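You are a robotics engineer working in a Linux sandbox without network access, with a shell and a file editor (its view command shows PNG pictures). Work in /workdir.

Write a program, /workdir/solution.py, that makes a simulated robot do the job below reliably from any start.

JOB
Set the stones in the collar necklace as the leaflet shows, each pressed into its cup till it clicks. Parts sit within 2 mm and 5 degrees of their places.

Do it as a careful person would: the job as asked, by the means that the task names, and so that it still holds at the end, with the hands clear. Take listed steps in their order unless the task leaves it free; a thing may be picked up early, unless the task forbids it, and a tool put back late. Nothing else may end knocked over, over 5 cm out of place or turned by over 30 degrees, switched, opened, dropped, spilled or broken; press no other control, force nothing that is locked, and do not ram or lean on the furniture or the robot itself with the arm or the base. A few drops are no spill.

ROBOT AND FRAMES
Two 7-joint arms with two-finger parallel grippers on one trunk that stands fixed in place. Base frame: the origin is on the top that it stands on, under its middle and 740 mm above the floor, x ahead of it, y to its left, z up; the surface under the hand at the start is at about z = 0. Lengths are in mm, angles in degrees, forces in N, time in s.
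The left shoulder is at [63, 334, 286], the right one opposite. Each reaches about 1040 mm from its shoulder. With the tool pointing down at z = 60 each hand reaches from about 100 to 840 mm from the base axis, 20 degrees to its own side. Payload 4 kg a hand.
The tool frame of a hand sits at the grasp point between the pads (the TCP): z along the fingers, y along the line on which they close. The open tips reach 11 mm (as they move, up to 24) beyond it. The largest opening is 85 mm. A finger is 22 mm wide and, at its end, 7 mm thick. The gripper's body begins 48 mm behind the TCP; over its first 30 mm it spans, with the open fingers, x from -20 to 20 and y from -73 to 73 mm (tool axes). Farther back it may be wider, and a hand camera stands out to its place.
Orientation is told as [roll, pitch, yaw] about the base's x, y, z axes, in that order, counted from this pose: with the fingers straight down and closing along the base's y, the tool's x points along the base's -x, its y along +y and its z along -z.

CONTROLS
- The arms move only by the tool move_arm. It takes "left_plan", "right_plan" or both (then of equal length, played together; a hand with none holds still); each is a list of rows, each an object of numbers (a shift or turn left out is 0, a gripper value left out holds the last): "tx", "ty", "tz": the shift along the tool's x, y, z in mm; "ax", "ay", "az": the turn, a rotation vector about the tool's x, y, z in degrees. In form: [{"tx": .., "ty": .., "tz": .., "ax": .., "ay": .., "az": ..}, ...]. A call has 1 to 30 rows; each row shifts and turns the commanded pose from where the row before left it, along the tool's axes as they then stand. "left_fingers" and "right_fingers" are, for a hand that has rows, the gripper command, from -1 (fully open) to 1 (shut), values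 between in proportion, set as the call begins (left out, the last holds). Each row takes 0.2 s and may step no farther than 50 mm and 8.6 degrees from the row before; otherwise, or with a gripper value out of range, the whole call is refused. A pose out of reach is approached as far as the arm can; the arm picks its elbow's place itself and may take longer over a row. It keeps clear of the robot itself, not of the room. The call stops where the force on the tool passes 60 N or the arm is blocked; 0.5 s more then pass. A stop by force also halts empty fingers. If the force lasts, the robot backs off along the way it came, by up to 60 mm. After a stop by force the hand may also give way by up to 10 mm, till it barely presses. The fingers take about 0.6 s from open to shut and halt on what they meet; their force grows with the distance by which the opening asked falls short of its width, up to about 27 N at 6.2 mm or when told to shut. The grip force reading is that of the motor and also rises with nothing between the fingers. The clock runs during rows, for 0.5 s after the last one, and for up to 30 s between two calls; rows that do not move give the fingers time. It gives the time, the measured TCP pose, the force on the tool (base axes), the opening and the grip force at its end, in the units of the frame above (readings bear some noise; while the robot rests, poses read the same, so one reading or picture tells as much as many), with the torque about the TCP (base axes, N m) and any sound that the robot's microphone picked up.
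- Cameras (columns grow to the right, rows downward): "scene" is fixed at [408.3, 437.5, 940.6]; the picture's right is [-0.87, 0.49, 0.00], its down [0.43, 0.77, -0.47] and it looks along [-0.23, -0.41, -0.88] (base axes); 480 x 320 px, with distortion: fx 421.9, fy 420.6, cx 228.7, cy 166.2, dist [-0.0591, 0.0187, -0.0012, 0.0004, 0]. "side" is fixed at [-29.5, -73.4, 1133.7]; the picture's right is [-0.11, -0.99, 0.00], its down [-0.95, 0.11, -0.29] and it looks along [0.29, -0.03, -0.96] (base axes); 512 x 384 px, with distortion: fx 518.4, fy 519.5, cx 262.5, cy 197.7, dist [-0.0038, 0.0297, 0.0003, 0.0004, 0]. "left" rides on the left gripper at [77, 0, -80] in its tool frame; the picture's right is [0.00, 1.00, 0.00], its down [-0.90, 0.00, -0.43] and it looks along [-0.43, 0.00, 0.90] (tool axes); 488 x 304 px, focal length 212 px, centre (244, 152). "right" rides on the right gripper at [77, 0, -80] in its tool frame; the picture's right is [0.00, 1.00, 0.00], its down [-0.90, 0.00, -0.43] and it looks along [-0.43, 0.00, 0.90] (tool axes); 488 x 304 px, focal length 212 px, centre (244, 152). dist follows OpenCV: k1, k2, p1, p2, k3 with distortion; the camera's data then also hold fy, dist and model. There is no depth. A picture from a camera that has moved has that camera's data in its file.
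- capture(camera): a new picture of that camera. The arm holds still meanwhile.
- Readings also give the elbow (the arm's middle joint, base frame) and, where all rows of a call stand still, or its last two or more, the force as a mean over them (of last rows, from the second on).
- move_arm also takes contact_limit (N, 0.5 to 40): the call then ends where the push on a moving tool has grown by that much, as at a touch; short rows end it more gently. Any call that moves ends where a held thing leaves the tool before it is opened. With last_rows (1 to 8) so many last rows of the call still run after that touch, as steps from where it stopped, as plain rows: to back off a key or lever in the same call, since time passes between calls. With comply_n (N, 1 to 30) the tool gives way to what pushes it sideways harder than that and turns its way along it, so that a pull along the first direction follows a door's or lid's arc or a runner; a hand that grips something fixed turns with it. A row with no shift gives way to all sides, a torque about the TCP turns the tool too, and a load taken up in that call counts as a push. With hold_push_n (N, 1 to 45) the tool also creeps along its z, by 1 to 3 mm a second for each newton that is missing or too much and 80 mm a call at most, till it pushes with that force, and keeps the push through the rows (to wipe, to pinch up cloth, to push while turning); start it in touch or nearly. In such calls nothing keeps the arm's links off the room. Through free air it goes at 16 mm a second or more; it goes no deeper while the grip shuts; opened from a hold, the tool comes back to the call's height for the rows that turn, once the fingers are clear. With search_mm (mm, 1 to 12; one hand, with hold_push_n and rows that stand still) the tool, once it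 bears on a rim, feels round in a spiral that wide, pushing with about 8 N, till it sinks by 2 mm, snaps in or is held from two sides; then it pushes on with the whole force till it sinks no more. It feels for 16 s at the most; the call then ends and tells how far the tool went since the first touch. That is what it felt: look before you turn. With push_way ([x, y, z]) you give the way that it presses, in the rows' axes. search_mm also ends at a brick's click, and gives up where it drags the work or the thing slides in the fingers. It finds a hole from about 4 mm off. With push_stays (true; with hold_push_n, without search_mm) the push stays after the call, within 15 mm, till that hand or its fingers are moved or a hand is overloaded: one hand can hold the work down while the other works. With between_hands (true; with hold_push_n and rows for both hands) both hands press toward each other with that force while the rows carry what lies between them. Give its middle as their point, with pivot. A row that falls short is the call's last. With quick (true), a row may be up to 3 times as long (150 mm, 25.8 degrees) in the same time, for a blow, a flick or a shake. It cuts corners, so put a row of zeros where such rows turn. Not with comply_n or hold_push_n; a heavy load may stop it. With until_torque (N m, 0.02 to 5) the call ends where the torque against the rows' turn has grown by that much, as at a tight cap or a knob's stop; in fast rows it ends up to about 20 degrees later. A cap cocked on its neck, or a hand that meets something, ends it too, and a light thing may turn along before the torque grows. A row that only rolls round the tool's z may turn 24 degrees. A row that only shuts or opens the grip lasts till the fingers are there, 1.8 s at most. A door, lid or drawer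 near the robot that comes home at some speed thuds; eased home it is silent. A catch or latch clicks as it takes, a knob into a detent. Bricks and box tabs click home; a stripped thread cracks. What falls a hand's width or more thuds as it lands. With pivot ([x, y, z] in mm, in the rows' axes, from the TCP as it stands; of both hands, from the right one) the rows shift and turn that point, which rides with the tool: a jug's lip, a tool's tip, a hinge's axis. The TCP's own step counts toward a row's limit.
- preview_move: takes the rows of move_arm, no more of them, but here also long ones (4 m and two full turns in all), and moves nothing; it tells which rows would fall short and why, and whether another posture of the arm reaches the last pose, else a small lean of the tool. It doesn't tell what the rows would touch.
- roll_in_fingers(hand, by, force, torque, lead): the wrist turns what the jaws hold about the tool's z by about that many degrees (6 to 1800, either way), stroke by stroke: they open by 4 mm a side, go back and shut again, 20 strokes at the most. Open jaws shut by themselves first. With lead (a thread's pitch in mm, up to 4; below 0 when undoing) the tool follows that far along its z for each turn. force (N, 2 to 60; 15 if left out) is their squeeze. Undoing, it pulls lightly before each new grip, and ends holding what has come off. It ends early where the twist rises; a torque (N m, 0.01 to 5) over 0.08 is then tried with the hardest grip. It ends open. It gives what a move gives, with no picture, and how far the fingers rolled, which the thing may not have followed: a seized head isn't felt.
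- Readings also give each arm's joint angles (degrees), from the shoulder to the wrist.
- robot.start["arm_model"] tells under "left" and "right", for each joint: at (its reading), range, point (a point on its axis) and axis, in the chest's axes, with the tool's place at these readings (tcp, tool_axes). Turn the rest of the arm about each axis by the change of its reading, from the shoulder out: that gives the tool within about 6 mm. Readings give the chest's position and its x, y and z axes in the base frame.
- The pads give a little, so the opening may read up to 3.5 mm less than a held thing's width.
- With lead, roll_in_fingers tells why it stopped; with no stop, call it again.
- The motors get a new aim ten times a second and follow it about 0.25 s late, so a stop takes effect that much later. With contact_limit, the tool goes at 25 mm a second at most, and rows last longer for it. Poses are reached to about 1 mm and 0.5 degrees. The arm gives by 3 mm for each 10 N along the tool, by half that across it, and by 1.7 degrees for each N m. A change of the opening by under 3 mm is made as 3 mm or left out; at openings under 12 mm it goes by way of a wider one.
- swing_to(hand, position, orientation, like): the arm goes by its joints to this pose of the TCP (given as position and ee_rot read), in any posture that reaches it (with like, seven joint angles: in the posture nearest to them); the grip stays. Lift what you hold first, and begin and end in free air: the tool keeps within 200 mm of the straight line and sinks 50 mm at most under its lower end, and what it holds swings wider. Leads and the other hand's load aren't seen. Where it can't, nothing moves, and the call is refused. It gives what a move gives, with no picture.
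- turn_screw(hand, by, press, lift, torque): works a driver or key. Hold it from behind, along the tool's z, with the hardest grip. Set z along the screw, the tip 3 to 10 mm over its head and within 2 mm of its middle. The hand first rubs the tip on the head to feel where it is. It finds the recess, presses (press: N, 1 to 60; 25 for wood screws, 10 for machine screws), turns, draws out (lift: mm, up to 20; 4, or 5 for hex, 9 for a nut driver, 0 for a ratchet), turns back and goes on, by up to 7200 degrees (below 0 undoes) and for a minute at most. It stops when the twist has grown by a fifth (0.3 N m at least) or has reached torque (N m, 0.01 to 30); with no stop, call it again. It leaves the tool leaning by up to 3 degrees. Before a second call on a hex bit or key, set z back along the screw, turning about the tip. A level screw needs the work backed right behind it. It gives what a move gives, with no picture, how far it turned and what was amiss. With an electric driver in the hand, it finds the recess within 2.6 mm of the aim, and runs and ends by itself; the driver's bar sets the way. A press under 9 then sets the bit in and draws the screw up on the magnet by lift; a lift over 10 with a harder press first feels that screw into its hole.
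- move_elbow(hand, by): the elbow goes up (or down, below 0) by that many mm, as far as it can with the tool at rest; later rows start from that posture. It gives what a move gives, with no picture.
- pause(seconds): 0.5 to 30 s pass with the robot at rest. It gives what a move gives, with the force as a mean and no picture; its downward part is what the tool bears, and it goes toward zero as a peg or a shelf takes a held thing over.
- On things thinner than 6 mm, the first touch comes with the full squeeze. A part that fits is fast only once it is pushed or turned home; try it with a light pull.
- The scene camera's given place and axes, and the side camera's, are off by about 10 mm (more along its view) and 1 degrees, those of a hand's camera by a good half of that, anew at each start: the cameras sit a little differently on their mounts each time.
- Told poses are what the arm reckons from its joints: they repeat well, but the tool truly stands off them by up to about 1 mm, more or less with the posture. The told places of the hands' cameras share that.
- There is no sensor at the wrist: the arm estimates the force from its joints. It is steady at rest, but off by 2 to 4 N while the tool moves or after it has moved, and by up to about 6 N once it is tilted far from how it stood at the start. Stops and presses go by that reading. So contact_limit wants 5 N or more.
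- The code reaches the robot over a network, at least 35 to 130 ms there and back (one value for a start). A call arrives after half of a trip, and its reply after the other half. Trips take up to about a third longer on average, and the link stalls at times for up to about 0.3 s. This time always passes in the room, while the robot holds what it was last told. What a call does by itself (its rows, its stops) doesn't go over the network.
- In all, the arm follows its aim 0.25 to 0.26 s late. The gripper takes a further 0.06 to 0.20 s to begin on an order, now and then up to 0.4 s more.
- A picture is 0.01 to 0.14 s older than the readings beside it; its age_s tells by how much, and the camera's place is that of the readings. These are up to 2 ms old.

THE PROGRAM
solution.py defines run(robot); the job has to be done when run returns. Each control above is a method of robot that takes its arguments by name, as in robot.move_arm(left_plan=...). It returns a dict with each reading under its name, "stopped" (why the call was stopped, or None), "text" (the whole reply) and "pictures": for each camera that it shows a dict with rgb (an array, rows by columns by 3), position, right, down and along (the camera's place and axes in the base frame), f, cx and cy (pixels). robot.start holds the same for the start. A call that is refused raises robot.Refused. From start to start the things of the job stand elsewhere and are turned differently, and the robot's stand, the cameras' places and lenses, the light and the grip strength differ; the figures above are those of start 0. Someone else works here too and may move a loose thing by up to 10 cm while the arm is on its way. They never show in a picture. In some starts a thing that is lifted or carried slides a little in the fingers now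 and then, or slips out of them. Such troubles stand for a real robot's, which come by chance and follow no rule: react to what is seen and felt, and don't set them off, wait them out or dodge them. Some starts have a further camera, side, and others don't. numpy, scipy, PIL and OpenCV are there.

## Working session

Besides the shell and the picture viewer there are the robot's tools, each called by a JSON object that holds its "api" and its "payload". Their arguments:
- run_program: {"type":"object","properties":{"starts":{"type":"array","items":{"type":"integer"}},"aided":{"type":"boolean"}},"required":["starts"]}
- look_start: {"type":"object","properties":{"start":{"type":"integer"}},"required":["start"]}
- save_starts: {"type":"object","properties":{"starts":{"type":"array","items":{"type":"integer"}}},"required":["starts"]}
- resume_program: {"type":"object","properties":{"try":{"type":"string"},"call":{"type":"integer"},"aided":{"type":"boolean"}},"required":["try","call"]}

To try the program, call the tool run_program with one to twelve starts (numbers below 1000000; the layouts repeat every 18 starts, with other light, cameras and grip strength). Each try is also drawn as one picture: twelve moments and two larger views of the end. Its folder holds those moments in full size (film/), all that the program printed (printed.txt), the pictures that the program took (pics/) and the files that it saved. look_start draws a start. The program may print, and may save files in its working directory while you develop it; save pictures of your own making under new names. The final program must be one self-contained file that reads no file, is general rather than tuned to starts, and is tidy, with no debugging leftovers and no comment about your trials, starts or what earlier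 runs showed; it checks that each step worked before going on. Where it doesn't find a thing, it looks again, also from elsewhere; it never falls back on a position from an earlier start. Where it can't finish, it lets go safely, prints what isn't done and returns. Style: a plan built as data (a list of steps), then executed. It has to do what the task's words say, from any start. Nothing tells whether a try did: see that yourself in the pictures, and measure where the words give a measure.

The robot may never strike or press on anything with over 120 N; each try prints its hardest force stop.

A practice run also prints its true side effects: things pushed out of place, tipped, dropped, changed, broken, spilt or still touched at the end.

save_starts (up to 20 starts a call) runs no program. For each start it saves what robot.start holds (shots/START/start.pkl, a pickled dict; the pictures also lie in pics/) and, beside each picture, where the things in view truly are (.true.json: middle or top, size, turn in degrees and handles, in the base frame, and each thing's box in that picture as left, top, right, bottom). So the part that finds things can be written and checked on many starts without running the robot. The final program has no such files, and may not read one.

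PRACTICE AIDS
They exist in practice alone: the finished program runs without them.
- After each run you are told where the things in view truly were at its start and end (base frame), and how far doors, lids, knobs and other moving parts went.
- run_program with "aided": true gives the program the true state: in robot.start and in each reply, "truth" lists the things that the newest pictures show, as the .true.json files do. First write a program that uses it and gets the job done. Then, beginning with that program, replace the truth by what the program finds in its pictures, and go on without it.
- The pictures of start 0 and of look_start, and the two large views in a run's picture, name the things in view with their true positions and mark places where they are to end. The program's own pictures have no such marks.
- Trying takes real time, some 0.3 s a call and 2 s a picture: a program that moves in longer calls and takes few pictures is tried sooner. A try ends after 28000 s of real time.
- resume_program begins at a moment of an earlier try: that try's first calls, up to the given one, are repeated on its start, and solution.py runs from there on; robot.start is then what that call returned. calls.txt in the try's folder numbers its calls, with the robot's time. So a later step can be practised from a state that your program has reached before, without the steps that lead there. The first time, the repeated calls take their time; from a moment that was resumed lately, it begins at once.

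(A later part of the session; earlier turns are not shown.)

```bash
    except Trouble as trouble:
        print(f"Stopped: {trouble}.")
    finally:  # DBG
        dump(job)  # DBG
    job.retire()
    empty = [f"step {cup.step} {cup.kind}" for cup in job.cups if not cup.filled]
    print("Not done: " + ", ".join(empty) if empty else "All stones are set.")
E
python - <<'E'
s=open('/workdir/dev/parts/a_head.py').read()
s=s.replace("import itertools\n","import functools\nimport itertools\n")
open('/workdir/dev/parts/a_head.py','w').write(s)
s=open('/workdir/dev/parts/b_hand.py').read()
s=s.replace('''    def route(self, *poses, start=None):''','''    def route(self, *poses, start=None):''')
s=s.replace('''    def park(self):''','''    def swing(self, pose):
        """Go to a pose by the joints, ending with the elbow up and the wrist unflipped."""
        _, direction, _, twist = self.polar(pose)[:4]
        like = [-direction, 25, 0, 100, 0, 55, self.roll_sign * (twist - 180)]
        angles = Rotation.from_matrix(pose.R @ FINGERS_DOWN).as_euler("xyz", degrees=True)
        self.read(self.robot.swing_to(hand=self.side, position=(pose.p + self.bias).tolist(),
                                      orientation=angles.tolist(), like=[float(angle) for angle in like]))
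        self.aim, self.readings = self.told, 1

    def park(self):''')
open('/workdir/dev/parts/b_hand.py','w').write(s)
s=open('/workdir/dev/parts/e_plan.py').read()
s=s.replace("start=start if start is not hand.goal else None)","start=start)")
open('/workdir/dev/parts/e_plan.py','w').write(s)
s=open('/workdir/dev/parts/b_hand.py').read()
s=s.replace("if start is None and np.linalg.norm(at[4:]) < 15:","if np.allclose(at, self.polar(self.goal)) and np.linalg.norm(at[4:]) < 15:")
open('/workdir/dev/parts/b_hand.py','w').write(s)
E
cat > dev/debug.py <<'E'


import pickle, time
LOG=[]; LAST=[None]; TRUTH=[[]]; NCALL=[0]; VIEWS=[]; T0=time.time()
def fmt(x):
    if isinstance(x,np.ndarray): return '['+' '.join(f'{v:.1f}' if abs(v)>=10 else f'{v:.2f}' for v in x.ravel())+']'
    if isinstance(x,(float,np.floating)): return f'{x:.2f}'
    if isinstance(x,(tuple,list)): return '('+' '.join(fmt(v) for v in x)+')'
    return str(x)
def say(*a): print(f'#{NCALL[0]}',*[fmt(x) for x in a],flush=True)
def truth_near(p):
    T=[t for t in TRUTH[0] if 'stone' in t['name']]
    if not T: return ''
    t=min(T,key=lambda t:np.linalg.norm(t['centre']-p)); return f"T:{t['name'][:4]} {t['centre']} y{t['yaw']} t{t['tilt']}"
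def truth_in_hand(view):
    T=[t for t in TRUTH[0] if 'stone' in t['name']]
    if not T: return ''
    t=min(T,key=lambda t:np.linalg.norm(t['centre']-view.tool([0,0,20]))); return view.tool.local(t['centre']),t['tilt']
class Logged:
    def __init__(s,r): s.r=r; s.start=r.start; s.Refused=r.Refused
    def __getattr__(s,n):
        def f(**k):
            rep=getattr(s.r,n)(**k); NCALL[0]+=1; LAST[0]=rep
            if rep.get('truth') is not None and n=='capture': TRUTH[0]=rep['truth']
            if rep.get('heard') and 'snap' not in str(rep['heard']): say('   HEARD',rep['heard'])
            return rep
        return f
_look=Hand.look
def look(h):
    rep=h.robot.capture(camera=h.side); v=View(h,rep['pictures'][h.side])
    pic=dict(rep['pictures'][h.side]); pic['rgb']=cv2.imencode('.png',pic['rgb'])[1]
    VIEWS.append(dict(tag=NCALL[0],side=h.side,pic=pic,told=(h.told.p,h.told.R),opening=h.opening,truth=rep.get('truth'),joints=h.joints))
    return v
Hand.look=look
def dump(job):
    say('real time',time.time()-T0,'cpu',time.process_time())
    pickle.dump(dict(log=VIEWS,err=LOG,hands={h.side:(h.mount,h.bias,job.board.p,job.board.R,h.white) for h in job.hands if job.board is not None}),open('log.pkl','wb'))
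def EXPERIMENT(job,put): return put
E
cat > dev/build.sh <<'E'
#!/bin/bash
# build.sh [final | extra files]
cd /workdir
if [ "$1" = final ]; then cat dev/parts/[a-z]_*.py | grep -v '# DBG$' > solution.py
else cat dev/parts/[a-z]_*.py dev/debug.py "$@" > solution.py; fi
python -m py_compile solution.py && wc -l solution.py
E
chmod +x dev/build.sh; dev/build.sh
python - <<'E'
s=open('/workdir/dev/data.py').read()
s=s.replace("class FakeHand","exec(open('/workdir/dev/debug.py').read())\nclass FakeHand")
s=s.replace("m,b,bp,bR=d['hands'][e['side']]","m,b,bp,bR,*w=d['hands'][e['side']]\n        if e['pic']['rgb'].ndim<3: e['pic']['rgb']=cv2.imdecode(e['pic']['rgb'],1)")
s=s.replace("h=FakeHand(m,b);","h=FakeHand(m,b); h.white=w[0] if w else None;")
s=s.replace("    for side in d['hands']:\n","    for side in ([] if w else d['hands']):\n")
open('/workdir/dev/data.py','w').write(s)
E
cat > dev/p1.py <<'E'
from data import *
import json,time
class Rb: start=pickle.load(open('../shots/0/start.pkl','rb'))
def layout(s):
    T={}
    for f in glob.glob(f'../shots/{s}/pics/*.true.json')+glob.glob(f'../shots/{s+18}/pics/*.true.json'):
        for t in json.load(open(f))['things']:
            if 'stone' in t['name']: T[tuple(t['centre'])]=t
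    out=[]
    for c,t in T.items():
        k=t['name'].split()[0]; R=about_z(t['yaw']-90)@turn([0,t['tilt'],0]); c=np.array(c,float)
        p=standing_on(SHAPES[k],R,c,10 if c[2]>13 else 0); out.append(Stone(k,p(MIDDLE),p))
    return out
if __name__=='__main__':
  for s in map(int,sys.argv[1:]):
    job=Job(Rb); job.board=board_pose(351.5 if s in(0,5,12,15) else 401.5,-118,180); job.stones=layout(s)
    for h in job.hands: h.parked=True
    line=[]
    for cup in job.cups:
        st=[x for x in job.stones if x.kind==cup.kind]
        if not st: continue
        st=st[0]; t0=time.time()
        for aim in (['turn'] if st.pose.tilt>12 else ['set'])+['shift']:
            T=plan_transfers(st,aim,cup if aim=='set' else None,job.hands,job.room(st))
            if T: break
        t=T[0] if T else None
        w=t and job.room(st).way(t.hand,t.pick,t.put.shifted(HOVER*UP),30)
        vp=[len(viewpoints(h,st.middle,140,job.room())) for h in job.hands]
        if not t or aim!='set' or t.cost>5.5 or not w or len(T)<4 or '-v' in sys.argv[0]:
            print(s,st.kind,st.middle.round(),round(st.pose.tilt),aim,len(T),t and (t.hand.side,round(t.cost,1),round(t.hand.polar(t.pick)[5]),round(t.hand.polar(t.put)[5]),fmt(t.held.p),round(t.width,1)),w and len(w),vp,round(time.time()-t0,1))
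        line.append(f"{t.hand.side[0]}{round(t.hand.polar(t.pick)[5])}" if t else '--')
        job.stones.remove(st); cup.filled=True
    print(s,' '.join(line))
E
cd dev; time python p1.py $(seq 0 17)
```

```text
1516 solution.py
0 round [ 183. -429.   15.] 0 set 8 ('left', np.float64(5.9), 20, 20, '[-8.75 -0.00 27.5]', 17.4) 14 [2, 6] 0.1
0 oval [ 237. -429.   15.] 0 set 6 ('right', np.float64(6.1), -10, -10, '[8.13 0.00 27.1]', 14.8) 10 [2, 20] 0.1
0 oval [ 183. -377.   15.] 0 set 7 ('left', np.float64(5.9), 0, 0, '[7.50 -0.00 26.6]', 14.8) 13 [18, 4] 0.1
0 r-10 r0 r0 r-10 l0 l0 l20 r0 l10 r-10 l0 r-10 r0 l0 r0
1 round [ 233. -429.   15.] 0 set 10 ('right', np.float64(5.7), -20, -20, '[8.75 0.00 27.5]', 17.4) 16 [2, 20] 0.2
1 oval [226. 254.   7.] 180 turn 14 ('left', np.float64(6.7), -25, 65, '[-5.04 -0.00 19.4]', 20.5) None [12, 56] 1.3
1 oval [ 233. -377.   15.] 0 set 11 ('left', np.float64(5.8), 20, 20, '[-8.75 -0.00 27.5]', 14.8) 13 [27, 12] 0.1
1 r0 r0 r0 r0 l-10 l0 r-20 l-25 r-10 r-10 l20 r0 r0 l0 r0
2 round [ 233. -429.   15.] 0 set 10 ('right', np.float64(5.7), -20, -20, '[8.75 0.00 27.5]', 17.4) 16 [2, 20] 0.2
2 oval [ 233. -377.   15.] 0 set 11 ('left', np.float64(5.8), 20, 20, '[-8.75 -0.00 27.5]', 14.8) 13 [27, 12] 0.1
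2 square [179. 122.   7.] 180 turn 6 ('left', np.float64(5.5), -20, 70, '[-6.25 -0.00 18.8]', 15.0) None [34, 62] 0.6
2 r0 r0 r0 r0 l0 l-10 r-20 r0 r-10 r-10 l20 l-20 r0 l0 r0
3 round [ 233. -429.   15.] 0 set 10 ('right', np.float64(5.7), -20, -20, '[8.75 0.00 27.5]', 17.4) 16 [2, 20] 0.2
3 oval [ 233. -377.   15.] 0 set 11 ('left', np.float64(5.8), 20, 20, '[-8.75 -0.00 27.5]', 14.8) 13 [27, 12] 0.1
3 r0 r0 l0 r0 l0 l0 r-20 r0 r-10 r-10 l20 r0 r0 l0 r0
4 pearl [190.  89.   7.] 90 turn 7 ('right', np.float64(6.6), 47, -15, '[-2.51 -0.00 25.3]', 14.0) 12 [47, 59] 0.6
4 round [ 233. -429.   15.] 0 set 10 ('right', np.float64(5.7), -20, -20, '[8.75 0.00 27.5]', 17.4) 16 [2, 20] 0.2
4 oval [ 233. -377.   15.] 0 set 11 ('left', np.float64(5.8), 20, 20, '[-8.75 -0.00 27.5]', 14.8) 13 [27, 12] 0.1
4 l0 r47 r0 r0 l-10 l-10 r-20 l0 r-10 r-10 l20 r0 r0 l0 l0
5 round [  47. -245.    5.] 0 set 3 ('left', np.float64(6.1), -20, -20, '[8.75 -0.00 27.5]', 17.4) None [0, 0] 0.2
5 round [ 183. -429.   15.] 0 set 8 ('left', np.float64(5.9), 20, 20, '[-8.75 -0.00 27.5]', 17.4) 14 [2, 6] 0.1
5 oval [89. 52.  5.] 0 set 5 ('right', np.float64(5.6), -20, -20, '[8.75 0.00 27.5]', 14.8) 16 [2, 3] 0.2
5 oval [ 237. -429.   15.] 0 set 6 ('right', np.float64(6.1), -10, -10, '[8.13 0.00 27.1]', 14.8) 10 [2, 20] 0.1
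5 oval [ 183. -377.   15.] 0 set 7 ('left', np.float64(5.9), 0, 0, '[7.50 -0.00 26.6]', 14.8) 13 [18, 4] 0.1
5 r0 r0 r0 r0 l-20 l-10 l20 r-20 l10 r-10 l0 r-10 r0 l0 l0
6 round [ 233. -429.   15.] 0 set 10 ('right', np.float64(5.7), -20, -20, '[8.75 0.00 27.5]', 17.4) 16 [2, 20] 0.2
6 oval [ 233. -377.   15.] 0 set 11 ('left', np.float64(5.8), 20, 20, '[-8.75 -0.00 27.5]', 14.8) 13 [27, 12] 0.1
6 hexagon [196. 226.  11.] 50 turn 14 ('right', np.float64(2.9), 30, -5, '[-2.25 0.00 23.2]', 18.2) 8 [8, 74] 1.7
6 r0 r0 r0 r0 l-10 l-10 r-20 r0 r-10 r-10 l20 r-10 r0 l0 r30
7 round [ 233. -429.   15.] 0 set 10 ('right', np.float64(5.7), -20, -20, '[8.75 0.00 27.5]', 17.4) 16 [2, 20] 0.2
7 oval [ 233. -377.   15.] 0 set 11 ('left', np.float64(5.8), 20, 20, '[-8.75 -0.00 27.5]', 14.8) 13 [27, 12] 0.1
7 r0 r0 r0 r0 l0 l0 r-20 r0 r-10 r-10 l20 r0 r0 l0 r0
8 pearl [196. 271.   7.] 90 shift 1 ('right', np.float64(3.4), 0, 0, '[11.2 0.00 19.4]', 14.0) 7 [6, 46] 0.2
8 round [  88. -247.    5.] 0 set 2 ('left', np.float64(6.0), -20, -20, '[8.75 0.00 27.5]', 17.4) 14 [0, 0] 0.2
8 round [ 233. -429.   15.] 0 set 10 ('right', np.float64(5.7), -20, -20, '[8.75 0.00 27.5]', 17.4) 16 [2, 20] 0.2
8 oval [ 233. -377.   15.] 0 set 11 ('left', np.float64(5.8), 20, 20, '[-8.75 -0.00 27.5]', 14.8) 13 [27, 12] 0.1
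8 r0 r0 r0 r0 l0 l-20 r-20 r0 r-10 r-10 l20 l0 r0 l0 r0
9 round [ 126. -289.    5.] 0 set 2 ('left', np.float64(6.0), -20, -20, '[8.75 -0.00 27.5]', 17.4) 20 [0, 0] 0.2
9 round [ 233. -429.   15.] 0 set 10 ('right', np.float64(5.7), -20, -20, '[8.75 0.00 27.5]', 17.4) 16 [2, 20] 0.2
9 oval [ 233. -377.   15.] 0 set 11 ('left', np.float64(5.8), 20, 20, '[-8.75 -0.00 27.5]', 14.8) 13 [27, 12] 0.1
9 r0 r0 r0 r0 l-20 l0 r-20 r0 r-10 r-10 l20 r0 r0 l0 r0
10 pearl [169.  72.   7.] 90 turn 6 ('right', np.float64(5.7), -5, 57, '[-11.1 0.00 20.2]', 14.0) 41 [47, 57] 0.5
10 round [  81. -256.    5.] 0 set 2 ('left', np.float64(7.1), -20, -20, '[8.75 0.00 27.5]', 17.4) 24 [0, 0] 0.2
10 round [ 233. -429.   15.] 0 set 10 ('right', np.float64(5.7), -20, -20, '[8.75 0.00 27.5]', 17.4) 16 [2, 20] 0.2
10 oval [ 233. -377.   15.] 0 set 11 ('left', np.float64(5.8), 20, 20, '[-8.75 -0.00 27.5]', 14.8) 13 [27, 12] 0.1
10 r0 r0 r0 r-5 l-20 l-10 r-20 r0 r-10 r-10 l20 r0 r0 l0 r0
11 round [ 233. -429.   15.] 0 set 10 ('right', np.float64(5.7), -20, -20, '[8.75 0.00 27.5]', 17.4) 16 [2, 20] 0.2
11 oval [ 233. -377.   15.] 0 set 11 ('left', np.float64(5.8), 20, 20, '[-8.75 -0.00 27.5]', 14.8) 13 [27, 12] 0.1
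11 r0 l0 r0 r0 l0 l-10 r-20 r0 r-10 r-10 l20 r0 r0 l0 r0
12 round [ 183. -429.   15.] 0 set 8 ('left', np.float64(5.9), 20, 20, '[-8.75 -0.00 27.5]', 17.4) 14 [2, 6] 0.1
12 oval [ 237. -429.   15.] 0 set 6 ('right', np.float64(6.1), -10, -10, '[8.13 0.00 27.1]', 14.8) 10 [2, 20] 0.1
12 oval [ 183. -377.   15.] 0 set 7 ('left', np.float64(5.9), 0, 0, '[7.50 -0.00 26.6]', 14.8) 13 [18, 4] 0.1
12 r0 r0 r0 r-10 l0 l0 l20 l0 l10 r-10 l0 r-10 r0 l0 r-10
13 round [ 179. -322.    7.] 180 turn 16 ('left', np.float64(5.8), 60, -30, '[-0.34 -0.00 21.2]', 17.4) 16 [19, 0] 1.2
13 round [ 233. -429.   15.] 0 set 10 ('right', np.float64(5.7), -20, -20, '[8.75 0.00 27.5]', 17.4) 16 [2, 20] 0.2
13 oval [ 233. -377.   15.] 0 set 11 ('left', np.float64(5.8), 20, 20, '[-8.75 -0.00 27.5]', 14.8) 13 [27, 12] 0.1
13 r0 r0 r0 r0 l60 l-10 r-20 r0 r-10 r-10 l20 r0 r0 l0 r0
14 pearl [189.  30.   7.] 90 turn 2 ('right', np.float64(6.5), 0, 62, '[-11.2 -0.00 19.4]', 14.0) 45 [55, 56] 0.3
14 round [ 233. -429.   15.] 0 set 10 ('right', np.float64(5.7), -20, -20, '[8.75 0.00 27.5]', 17.4) 16 [2, 20] 0.2
14 oval [ 233. -377.   15.] 0 set 11 ('left', np.float64(5.8), 20, 20, '[-8.75 -0.00 27.5]', 14.8) 13 [27, 12] 0.1
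14 r0 r0 r0 r0 l0 l0 r-20 r0 r-10 r-10 l20 r0 r0 l0 r0
15 pearl [130.  92.   7.] 180 turn 4 ('left', np.float64(5.7), 70, -20, '[-0.07 0.00 22.0]', 13.5) None [27, 50] 0.8
15 pearl [191. 264.   7.] 90 turn 4 ('right', np.float64(5.5), -15, 47, '[-8.53 0.00 23.3]', 14.0) 18 [6, 43] 0.3
15 round [ 183. -429.   15.] 0 set 8 ('left', np.float64(5.9), 20, 20, '[-8.75 -0.00 27.5]', 17.4) 14 [2, 6] 0.1
15 oval [ 237. -429.   15.] 0 set 6 ('right', np.float64(6.1), -10, -10, '[8.13 0.00 27.1]', 14.8) 10 [2, 20] 0.1
15 oval [ 183. -377.   15.] 0 set 7 ('left', np.float64(5.9), 0, 0, '[7.50 -0.00 26.6]', 14.8) 13 [18, 4] 0.1
15 l70 r0 r-15 r0 l-10 l-10 l20 r0 l10 r-10 l0 l0 r0 l0 r0
16 round [  99. -249.    5.] 0 set 4 ('left', np.float64(5.7), -10, -10, '[4.13 0.00 27.8]', 17.4) 10 [1, 0] 0.2
16 round [ 233. -429.   15.] 0 set 10 ('right', np.float64(5.7), -20, -20, '[8.75 0.00 27.5]', 17.4) 16 [2, 20] 0.2
16 oval [ 233. -377.   15.] 0 set 11 ('left', np.float64(5.8), 20, 20, '[-8.75 -0.00 27.5]', 14.8) 13 [27, 12] 0.1
16 r0 r0 r0 r0 l-10 l0 r-20 r0 r-10 r-10 l20 r0 r0 l0 l0
17 round [ 233. -429.   15.] 0 set 10 ('right', np.float64(5.7), -20, -20, '[8.75 0.00 27.5]', 17.4) 16 [2, 20] 0.2
17 oval [ 233. -377.   15.] 0 set 11 ('left', np.float64(5.8), 20, 20, '[-8.75 -0.00 27.5]', 14.8) 13 [27, 12] 0.1
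17 r0 r0 r0 r0 l-10 l-10 r-20 r0 r-10 r-10 l20 r0 r0 l0 r0
real	1m14.862s
user	1m14.227s
sys	0m0.154s
```

```bash
cd /workdir; ls; ls dev dev/parts runs; wc -l dev/parts/*; cat dev/build.sh; cat dev/parts/a_head.py dev/parts/b_hand.py
```

```text
__pycache__
dev
pics
runs
shots
solution.py
start0
dev:
a.png
b.png
base.py
build.sh
c.png
collect1.py
data.py
debug.py
e1.py
e2.py
e3.py
e4.py
m_left0.png
m_left1.png
m_right0.png
m_right1.png
m_scene0.png
m_scene1.png
m_side0.png
m_side1.png
mont.py
neck1.pkl
neck1.py
p1.py
parts
probe1.py
show.py
t1.py
t2.py
t3.py
t4.py
truths.py
v1.py
v10.py
v2.py
v3.py
v4.py
v5.py
v6.py
v7.py
v8.py
v9.py
vis.py

dev/parts:
a_head.py
b_hand.py
c_necklace.py
d_stones.py
e_plan.py
f_job.py

runs:
002_start1
004_start0
005_start0
006_start0
007_start0
008_start1
009_start1
010_start15
010_start20
010_start22
010_start31
010_start6
011_start15
  179 dev/parts/a_head.py
  258 dev/parts/b_hand.py
  125 dev/parts/c_necklace.py
  328 dev/parts/d_stones.py
  223 dev/parts/e_plan.py
  365 dev/parts/f_job.py
 1478 total
#!/bin/bash
# build.sh [final | extra files]
cd /workdir
if [ "$1" = final ]; then cat dev/parts/[a-z]_*.py | grep -v '# DBG$' > solution.py
else cat dev/parts/[a-z]_*.py dev/debug.py "$@" > solution.py; fi
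python -m py_compile solution.py && wc -l solution.py
"""Set the stones in the collar necklace, in the order of the leaflet.

Each hand calibrates its camera on the necklace.  The stones are then found, turned gem up where
they lie otherwise, carried to their cups, seated, and pressed with the shut fingertips till they
snap in.  Lengths are in mm, angles in degrees, forces in N.
"""
import functools
import itertools
from dataclasses import dataclass, field

import cv2
import numpy as np
from scipy.ndimage import find_objects, median_filter
from scipy.optimize import least_squares
from scipy.spatial import ConvexHull
from scipy.spatial.transform import Rotation

# ------------------------------------------------------------------------------------------------
# The plan and the parts
# ------------------------------------------------------------------------------------------------

# The leaflet's steps: (step, kind of stone, its cup's place along and across the necklace's axis,
# from the middle of the neck ring).
PLAN = [
    (2, "pearl", 69.3, 29.2), (2, "pearl", 69.3, -29.2),
    (2, "pearl", 28.8, 71.2), (2, "pearl", 28.8, -71.2),
    (3, "round", 75.0, 0.0), (3, "round", 53.1, 54.1), (3, "round", 53.1, -54.1),
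    (4, "oval", 102.0, 20.4), (4, "oval", 102.0, -20.4),
    (4, "oval", 58.4, 87.6), (4, "oval", 58.4, -87.6),
    (5, "square", 86.8, 58.2), (5, "square", 86.8, -58.2),
    (6, "teardrop", 167.0, 0.0), (6, "hexagon", 131.0, 0.0),
]

TABLE_Z, MAT_Z, PAD_Z, RIM_Z = 0.0, 10.0, 22.0, 27.0
SEATED_Z, HOME_Z = 25.3, 24.0         # a stone's underside, loose in its cup and snapped in
MAT_BOX = (-79.5, 197.3, -348.3, 348.3)   # extents along and across the necklace's axis
PAD_BOX = (-73.0, 190.3, -109.5, 109.5)
RIM_WIDTH = 1.95                      # from a stone's outline to the outside of its cup
STONE_HEIGHT, BAND_TOP, CHAMFER = 12.0, 6.6, 0.7

# The parts of the robot that stand on the table, as (x, y, radius, top).
COLUMNS = np.array([(0, 0, 48, 1000), (48, 0, 28, 125), (60, 330, 52, 1000), (60, -330, 52, 1000)], float)


def polygon(half_length, half_width, corners):
    angles = np.arange(corners) * 2 * np.pi / corners
    return np.column_stack([half_length * np.cos(angles), half_width * np.sin(angles)])


# The outlines of the stones as they sit in the necklace, counterclockwise.
OUTLINES = {
    "pearl": polygon(7, 7, 12),
    "round": polygon(9, 9, 12),
    "oval": polygon(11, 7.5, 12),
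    "square": np.array([(9.2, 1.4), (1.4, 9.2), (-1.4, 9.2), (-9.2, 1.4),
                        (-9.2, -1.4), (-1.4, -9.2), (1.4, -9.2), (9.2, -1.4)]),
    "hexagon": polygon(10.5, 10.5, 6),
    "teardrop": np.array([(14, 0), (12.66, 5), (9, 8.66), (4, 10), (-1, 8.66), (-8.8, 4.2),
                          (-13.3, 0), (-8.8, -4.2), (-1, -8.66), (4, -10), (9, -8.66), (12.66, -5)]),
}
SYMMETRY = {"pearl": 30, "round": 30, "oval": 180, "square": 90, "hexagon": 60, "teardrop": 360}


class Trouble(Exception):
    """A step did not work; the caller looks again and tries anew."""


# ------------------------------------------------------------------------------------------------
# Geometry
# ------------------------------------------------------------------------------------------------

UP = np.array([0.0, 0.0, 1.0])
FINGERS_DOWN = np.diag([-1.0, 1.0, -1.0])


def unit(vector):
    return vector / np.linalg.norm(vector, axis=-1, keepdims=True)


def turn(rotation_vector):
    return Rotation.from_rotvec(np.array(rotation_vector, float), degrees=True).as_matrix()


def turn_vector(matrix):
    return Rotation.from_matrix(matrix).as_rotvec(degrees=True)


def about_z(angle):
    cos, sin = np.cos(np.radians(angle)), np.sin(np.radians(angle))
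    return np.array([[cos, -sin, 0], [sin, cos, 0], [0, 0, 1.0]])


def bearing(vector):
    return float(np.degrees(np.arctan2(vector[1], vector[0])))


def heading(angle):
    return about_z(angle)[:, 0]


def wrap(angle, period=360.0):
    return (angle + period / 2) % period - period / 2


def angle_between(a, b):
    return float(np.degrees(np.arctan2(np.linalg.norm(np.cross(a, b)), np.dot(a, b))))


@dataclass
class Pose:
    p: np.ndarray
    R: np.ndarray

    def __call__(self, points):
        return np.asarray(points, float) @ self.R.T + self.p

    def local(self, points):
        return (np.asarray(points, float) - self.p) @ self.R

    def __matmul__(self, other):
        return Pose(self(other.p), self.R @ other.R)

    def inverse(self):
        return Pose(-self.p @ self.R, self.R.T)

    def shifted(self, shift):
        return Pose(self.p + shift, self.R)

    def at_height(self, z):
        return Pose(np.array([self.p[0], self.p[1], z]), self.R)

    @property
    def tilt(self):
        return angle_between(self.R[:, 2], UP)


def tool_pose(point, yaw, pitch=0.0):
    """The tool pointing down; a positive pitch lifts the camera's side, about the closing line."""
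    return Pose(np.array(point, float), about_z(yaw) @ turn([0, pitch, 0]) @ FINGERS_DOWN)


def yaw_and_lean(rotation):
    """Split a tool orientation into a turn about the vertical and the lean that follows it."""
    whole = rotation @ FINGERS_DOWN
    yaw = float(np.degrees(np.arctan2(whole[1, 0] - whole[0, 1], whole[0, 0] + whole[1, 1])))
    return yaw, turn_vector(about_z(-yaw) @ whole)


def with_z(points, z):
    points = np.asarray(points, float)
    return np.concatenate([points, np.full(points.shape[:-1] + (1,), float(z))], axis=-1)


def edge_normals(outline):
    along = unit(np.roll(outline, -1, axis=0) - outline)
    return np.column_stack([along[:, 1], -along[:, 0]])


def grown(outline, by):
    after = edge_normals(outline)
    before = np.roll(after, 1, axis=0)
    return outline + by * (before + after) / (1 + (before * after).sum(axis=1, keepdims=True))


def along_outline(outline, count):
    """Evenly spaced points of an outline, with their outward normals."""
    edges = np.roll(outline, -1, axis=0) - outline
    lengths = np.linalg.norm(edges, axis=1)
    starts = np.concatenate([[0], np.cumsum(lengths)])
    way = (np.arange(count) + 0.5) * starts[-1] / count
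    edge = np.searchsorted(starts, way) - 1
    points = outline[edge] + edges[edge] * ((way - starts[edge]) / lengths[edge])[:, None]
    return points, edge_normals(outline)[edge]


def box_corners(xs, ys, zs):
    return np.array(list(itertools.product(xs, ys, zs)), float)


# ------------------------------------------------------------------------------------------------
# Hands and their cameras
# ------------------------------------------------------------------------------------------------

FULL_OPENING, PAD_HALF_WIDTH, PAD_THICKNESS = 85.0, 11.0, 7.0
CAMERA_IN_TOOL = np.array([77.0, 0.0, -80.0])
UPPER_ARM, FOREARM, WRIST_TO_TCP = 421.0, 314.5, 310.0
PARK_RADIUS, PARK_Z = 295.0, 300.0


def tip_reach(opening):
    """How far the fingertips stand beyond the TCP; the fingers swing on links of 57 mm."""
    return 24.4 - 57 + float(np.sqrt(57 ** 2 - (opening / 2 - 5.5) ** 2))


def finger_solids(opening):
    """The corners of the convex pieces of both fingers, in the tool frame."""
    tip, inner = tip_reach(opening), opening / 2
    pieces = [
        box_corners((-11, 11), (inner, inner + PAD_THICKNESS), (tip - 38, tip)),
        box_corners((-8, 8), (inner + 6, inner + 15), (tip - 45, tip - 6)),
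        np.vstack([box_corners((-15, 15), (inner + 1, inner + 24), (tip - 38, tip - 48)),
                   box_corners((-21, 21), (4, 50 + 0.32 * opening), (-52,))]),
    ]
    palm = box_corners((-32, 32), (-42, 42), (-52, -70))
    return [piece * [1, side, 1] for piece in pieces for side in (1, -1)] + [palm]


def sample(image, pixels):
    """Bilinear values of an image at (column, row) places."""
    flat = np.ascontiguousarray(pixels.reshape(-1, pixels.shape[-2], 2), np.float32)
    values = cv2.remap(image, flat, None, cv2.INTER_LINEAR, borderMode=cv2.BORDER_CONSTANT)
    return values.reshape(pixels.shape[:-1] + image.shape[2:])


def fill_hull(image, pixels, value):
    hull = cv2.convexHull(np.round(np.clip(pixels, -4000, 4000) * 16).astype(np.int32))
    cv2.fillConvexPoly(image, hull, value, shift=4)


class View:
    """A picture of a hand's camera, with the tool's pose and opening at that time."""

    def __init__(self, hand, picture):
        self.hand, self.rgb = hand, picture["rgb"]
        self.focal = picture["f"]
        self.middle = np.array([picture["cx"], picture["cy"]]) - 0.5
        axes = np.column_stack([picture["right"], picture["down"], picture["along"]])
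        self.told = Pose(np.array(picture["position"], float), turn(turn_vector(axes)))
        self.told_tool, self.opening = hand.told, hand.opening
        self.refresh()

    def refresh(self):
        """Apply the hand's present calibration, and mark what the fingers leave in sight."""
        self.camera = self.camera_with(self.hand.mount).shifted(-self.hand.bias)
        self.tool = self.told_tool.shifted(-self.hand.bias)
        hidden = np.zeros(self.rgb.shape[:2], np.uint8)
        for solid in finger_solids(self.opening):
            fill_hull(hidden, self.pixels(self.tool(solid)), 1)
        self.free = 1.0 - cv2.dilate(hidden, np.ones((3, 3), np.uint8)).astype(np.float32)

    def camera_with(self, mount):
        return self.told @ Pose(mount[:3], turn(mount[3:]))

    def pixels(self, points, camera=None):
        local = (camera or self.camera).local(points)
        return local[..., :2] / np.maximum(local[..., 2:], 1.0) * self.focal + self.middle

    def rays(self, pixels):
        return with_z((np.asarray(pixels, float) - self.middle) / self.focal, 1) @ self.camera.R.T

    def on_level(self, pixels, z):
        rays = self.rays(pixels)
        return self.camera.p + rays * (z - self.camera.p[2]) / np.minimum(rays[..., 2:], -1e-3)

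    def covers(self, point, radius=8.0):
        """Whether the picture shows a place and its surroundings well."""
        around = np.vstack([point + with_z(polygon(radius, radius, 8), 0), point])
        to_camera = self.camera.p - point
        return bool(np.linalg.norm(to_camera) < 380 and angle_between(to_camera, UP) < 52
                    and sample(self.free, self.pixels(around)).min() > 0.5)


class Hand:
    """One arm with its gripper and camera.  Poses are in the frame in which the board was measured."""

    def __init__(self, robot, side):
        self.robot, self.side = robot, side
        self.outward = 1 if side == "left" else -1
        model = robot.start["arm_model"][side]
        chest = np.array(robot.start["chest position"], float)
        self.shoulder = chest + [model["point"][0][0], model["point"][0][1], model["point"][1][2]]
        self.roll_sign = np.sign(model["axis"][6][2])
        self.mount = np.zeros(6)    # the camera's shift and turn from where it is told to be
        self.bias = np.zeros(3)     # told position less true position
        self.white = np.ones(3)     # the colour that this camera gives to the grey mat
        self.calibrated = self.parked = False
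        self.sounds = []
        self.read(robot.start)
        self.aim = self.told        # the commanded pose, a mean over so many readings
        self.readings = 2

    def read(self, reply):
        angles = reply[self.side + "_ee_rot"]
        self.told = Pose(np.array(reply[self.side + "_position"], float),
                         Rotation.from_euler("xyz", angles, degrees=True).as_matrix() @ FINGERS_DOWN)
        self.force = np.array(reply[self.side + "_wrist_force"], float)
        self.opening = reply[self.side + "_finger_gap"]
        self.joints = reply[self.side + "_joint angles"]
        if reply.get("heard"):
            self.sounds.append(str(reply["heard"]))

    @property
    def pose(self):
        return self.told.shifted(-self.bias)

    @property
    def goal(self):
        """The commanded pose, from which the next rows start."""
        return self.aim.shifted(-self.bias)

    def look(self):
        return View(self, self.robot.capture(camera=self.side)["pictures"][self.side])

    def rows(self, poses, step=45.0, angle=8.0):
        """The rows that lead through these poses, each with the commanded pose at its end."""
        rows, at = [], self.aim
        for pose in poses:
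            shift = pose.p + self.bias - at.p
            spin = turn_vector(at.R.T @ pose.R)
            if np.linalg.norm(spin) < 0.02:
                spin = np.zeros(3)
            count = int(np.ceil(max(np.linalg.norm(shift) / step, np.linalg.norm(spin) / angle, 1)))
            for _ in range(count):
                values = np.concatenate([shift @ at.R, spin]) / count
                at = Pose(at.p + shift / count, at.R @ turn(spin / count))
                rows.append((dict(zip(("tx", "ty", "tz", "ax", "ay", "az"), values.tolist())), at))
        return rows

    def send(self, rows, **options):
        reply = self.robot.move_arm(**{self.side + "_plan": rows}, **options)
        self.read(reply)
        short = [text for key, text in reply.items() if "out of reach" in key]
        touched = "as much as was asked" in (reply["stopped"] or "")
        if short or (reply["stopped"] and not touched):
            self.aim, self.readings = self.told, 1
            raise Trouble(reply["stopped"] or f"the {self.side} arm fell short at {short[0]}")
        return touched

    def move(self, *poses, step=45.0, opening=None, contact=None):
        """Go through the poses.  With a contact limit, tell whether the tool touched something."""
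        rows = self.rows(poses, step)
        options = {} if contact is None else {"contact_limit": contact}
        if opening is not None:
            options[self.side + "_fingers"] = float(1 - 2 * opening / FULL_OPENING)
        for first in range(0, len(rows), 30):
            part, before = rows[first:first + 30], self.aim
            touched = self.send([row for row, _ in part], **options)
            self.aim = part[-1][1]
            if touched:
                way = unit(self.aim.p - before.p)
                self.aim, self.readings = self.aim.shifted(way * ((self.told.p - self.aim.p) @ way)), 2
                return True
        LOG.append(('err', self.side, (self.told.p - self.aim.p).round(2), np.round(turn_vector(self.told.R @ self.aim.R.T), 2), len(rows), self.readings))  # DBG
        if len(rows) > 1 and contact is None:
            self.readings = min(self.readings + 1, 6)
            self.aim = self.aim.shifted((self.told.p - self.aim.p) / self.readings)
        return False

    def grip(self, opening):
        self.move(self.goal, opening=opening)

    def lower_to(self, z, contact=6.0):
        return self.move(self.goal.at_height(z), step=2.0, contact=contact)

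    def push(self, force, **options):
        """Bear straight down with a force."""
        self.send([{"tz": 0}] * 3, hold_push_n=force, push_way=(-UP @ self.aim.R).tolist(), **options)
        self.aim, self.readings = Pose(self.told.p, self.aim.R), 1

    def polar(self, pose):
        """Radius and bearing from the shoulder, height, yaw against that bearing, and lean."""
        offset = pose.p - self.shoulder
        yaw, lean = yaw_and_lean(pose.R)
        return np.array([np.hypot(*offset[:2]), bearing(offset), pose.p[2],
                         (yaw - bearing(offset)) % 360, *lean])

    def from_polar(self, values):
        radius, direction, z, twist = values[:4]
        point = with_z((self.shoulder + radius * heading(direction))[:2], z)
        return Pose(point, about_z(direction + twist) @ turn(values[4:]) @ FINGERS_DOWN)

    def route(self, *poses, start=None):
        """A way round the shoulder through the poses that keeps the last joint off its ends."""
        at = self.polar(start or self.goal)
        by_joint = 180 + self.roll_sign * self.joints[6]
        if np.allclose(at, self.polar(self.goal)) and np.linalg.norm(at[4:]) < 15:
            at[3] = by_joint + wrap(at[3] - by_joint)
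        way = []
        for pose in poses:
            to = self.polar(pose)
            change = to - at
            arc = np.radians(abs(change[1])) * max(at[0], to[0])
            angle = np.hypot(change[1] + change[3], np.linalg.norm(change[4:]))
            count = int(np.ceil(max(np.hypot(arc, np.hypot(change[0], change[2])) / 42, angle / 7.5, 1)))
            way += [self.from_polar(at + change * i / count) for i in range(1, count + 1)]
            at = to
        return way

    def can_follow(self, way):
        """Ask the robot whether the arm gets along this way."""
        keep = np.unique(np.linspace(0, len(way) - 1, min(len(way), 30)).round().astype(int))
        rows = self.rows([way[i] for i in keep], step=1000.0, angle=180.0)
        reply = self.robot.preview_move(**{self.side + "_plan": [row for row, _ in rows]})
        say('   preview', [text for key, text in reply.items() if "fall short" in key]) if any("fall short" in key for key in reply) else 0  # DBG
        return not any("fall short" in key for key in reply)

    def strain(self, pose):
        """How awkward a pose is with the elbow up: 0 is easy, from 1 on it is out of reach."""
        to_wrist = pose.p - WRIST_TO_TCP * pose.R[:, 2] - self.shoulder
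        span = np.linalg.norm(to_wrist)
        if not 250 < span < 725:
            return 2.0
        pitch_axis = unit(np.cross(UP, to_wrist))
        drop = np.arccos((span ** 2 + FOREARM ** 2 - UPPER_ARM ** 2) / (2 * span * FOREARM))
        forearm = turn(pitch_axis * np.degrees(drop)) @ to_wrist / span
        bend_axis = unit(np.cross(forearm, pose.R[:, 2]))
        bend = angle_between(forearm, pose.R[:, 2])
        swivel = angle_between(bend_axis, pitch_axis)
        roll = angle_between(bend_axis, -pose.R[:, 1])
        return max(0.0, (290 - span) / 40, (span - 680) / 45, (25 - bend) / 18, (bend - 95) / 17,
                   (swivel - 80) / 40, (roll - 120) / 35)

    def beside_shoulder(self, direction):
        twist = 90 if self.polar(self.goal)[3] < 180 else 270
        return self.from_polar(np.array([PARK_RADIUS, self.outward * direction, PARK_Z, twist, 0, 0, 0]))

    def swing(self, pose):
        """Go to a pose by the joints, ending with the elbow up and the wrist unflipped."""
        _, direction, _, twist = self.polar(pose)[:4]
        like = [-direction, 25, 0, 100, 0, 55, self.roll_sign * (twist - 180)]
        angles = Rotation.from_matrix(pose.R @ FINGERS_DOWN).as_euler("xyz", degrees=True)
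        self.read(self.robot.swing_to(hand=self.side, position=(pose.p + self.bias).tolist(),
                                      orientation=angles.tolist(), like=[float(angle) for angle in like]))
        self.aim, self.readings = self.told, 1

    def park(self):
        """Fold the arm away to the rear, where the other arm has room beside its base."""
        if not self.parked:
            self.move(*self.route(self.beside_shoulder(0), self.beside_shoulder(140)), opening=0)
            self.parked = True

    def unpark(self):
        if self.parked:
            self.parked = False
            self.move(*self.route(self.beside_shoulder(0)))
```

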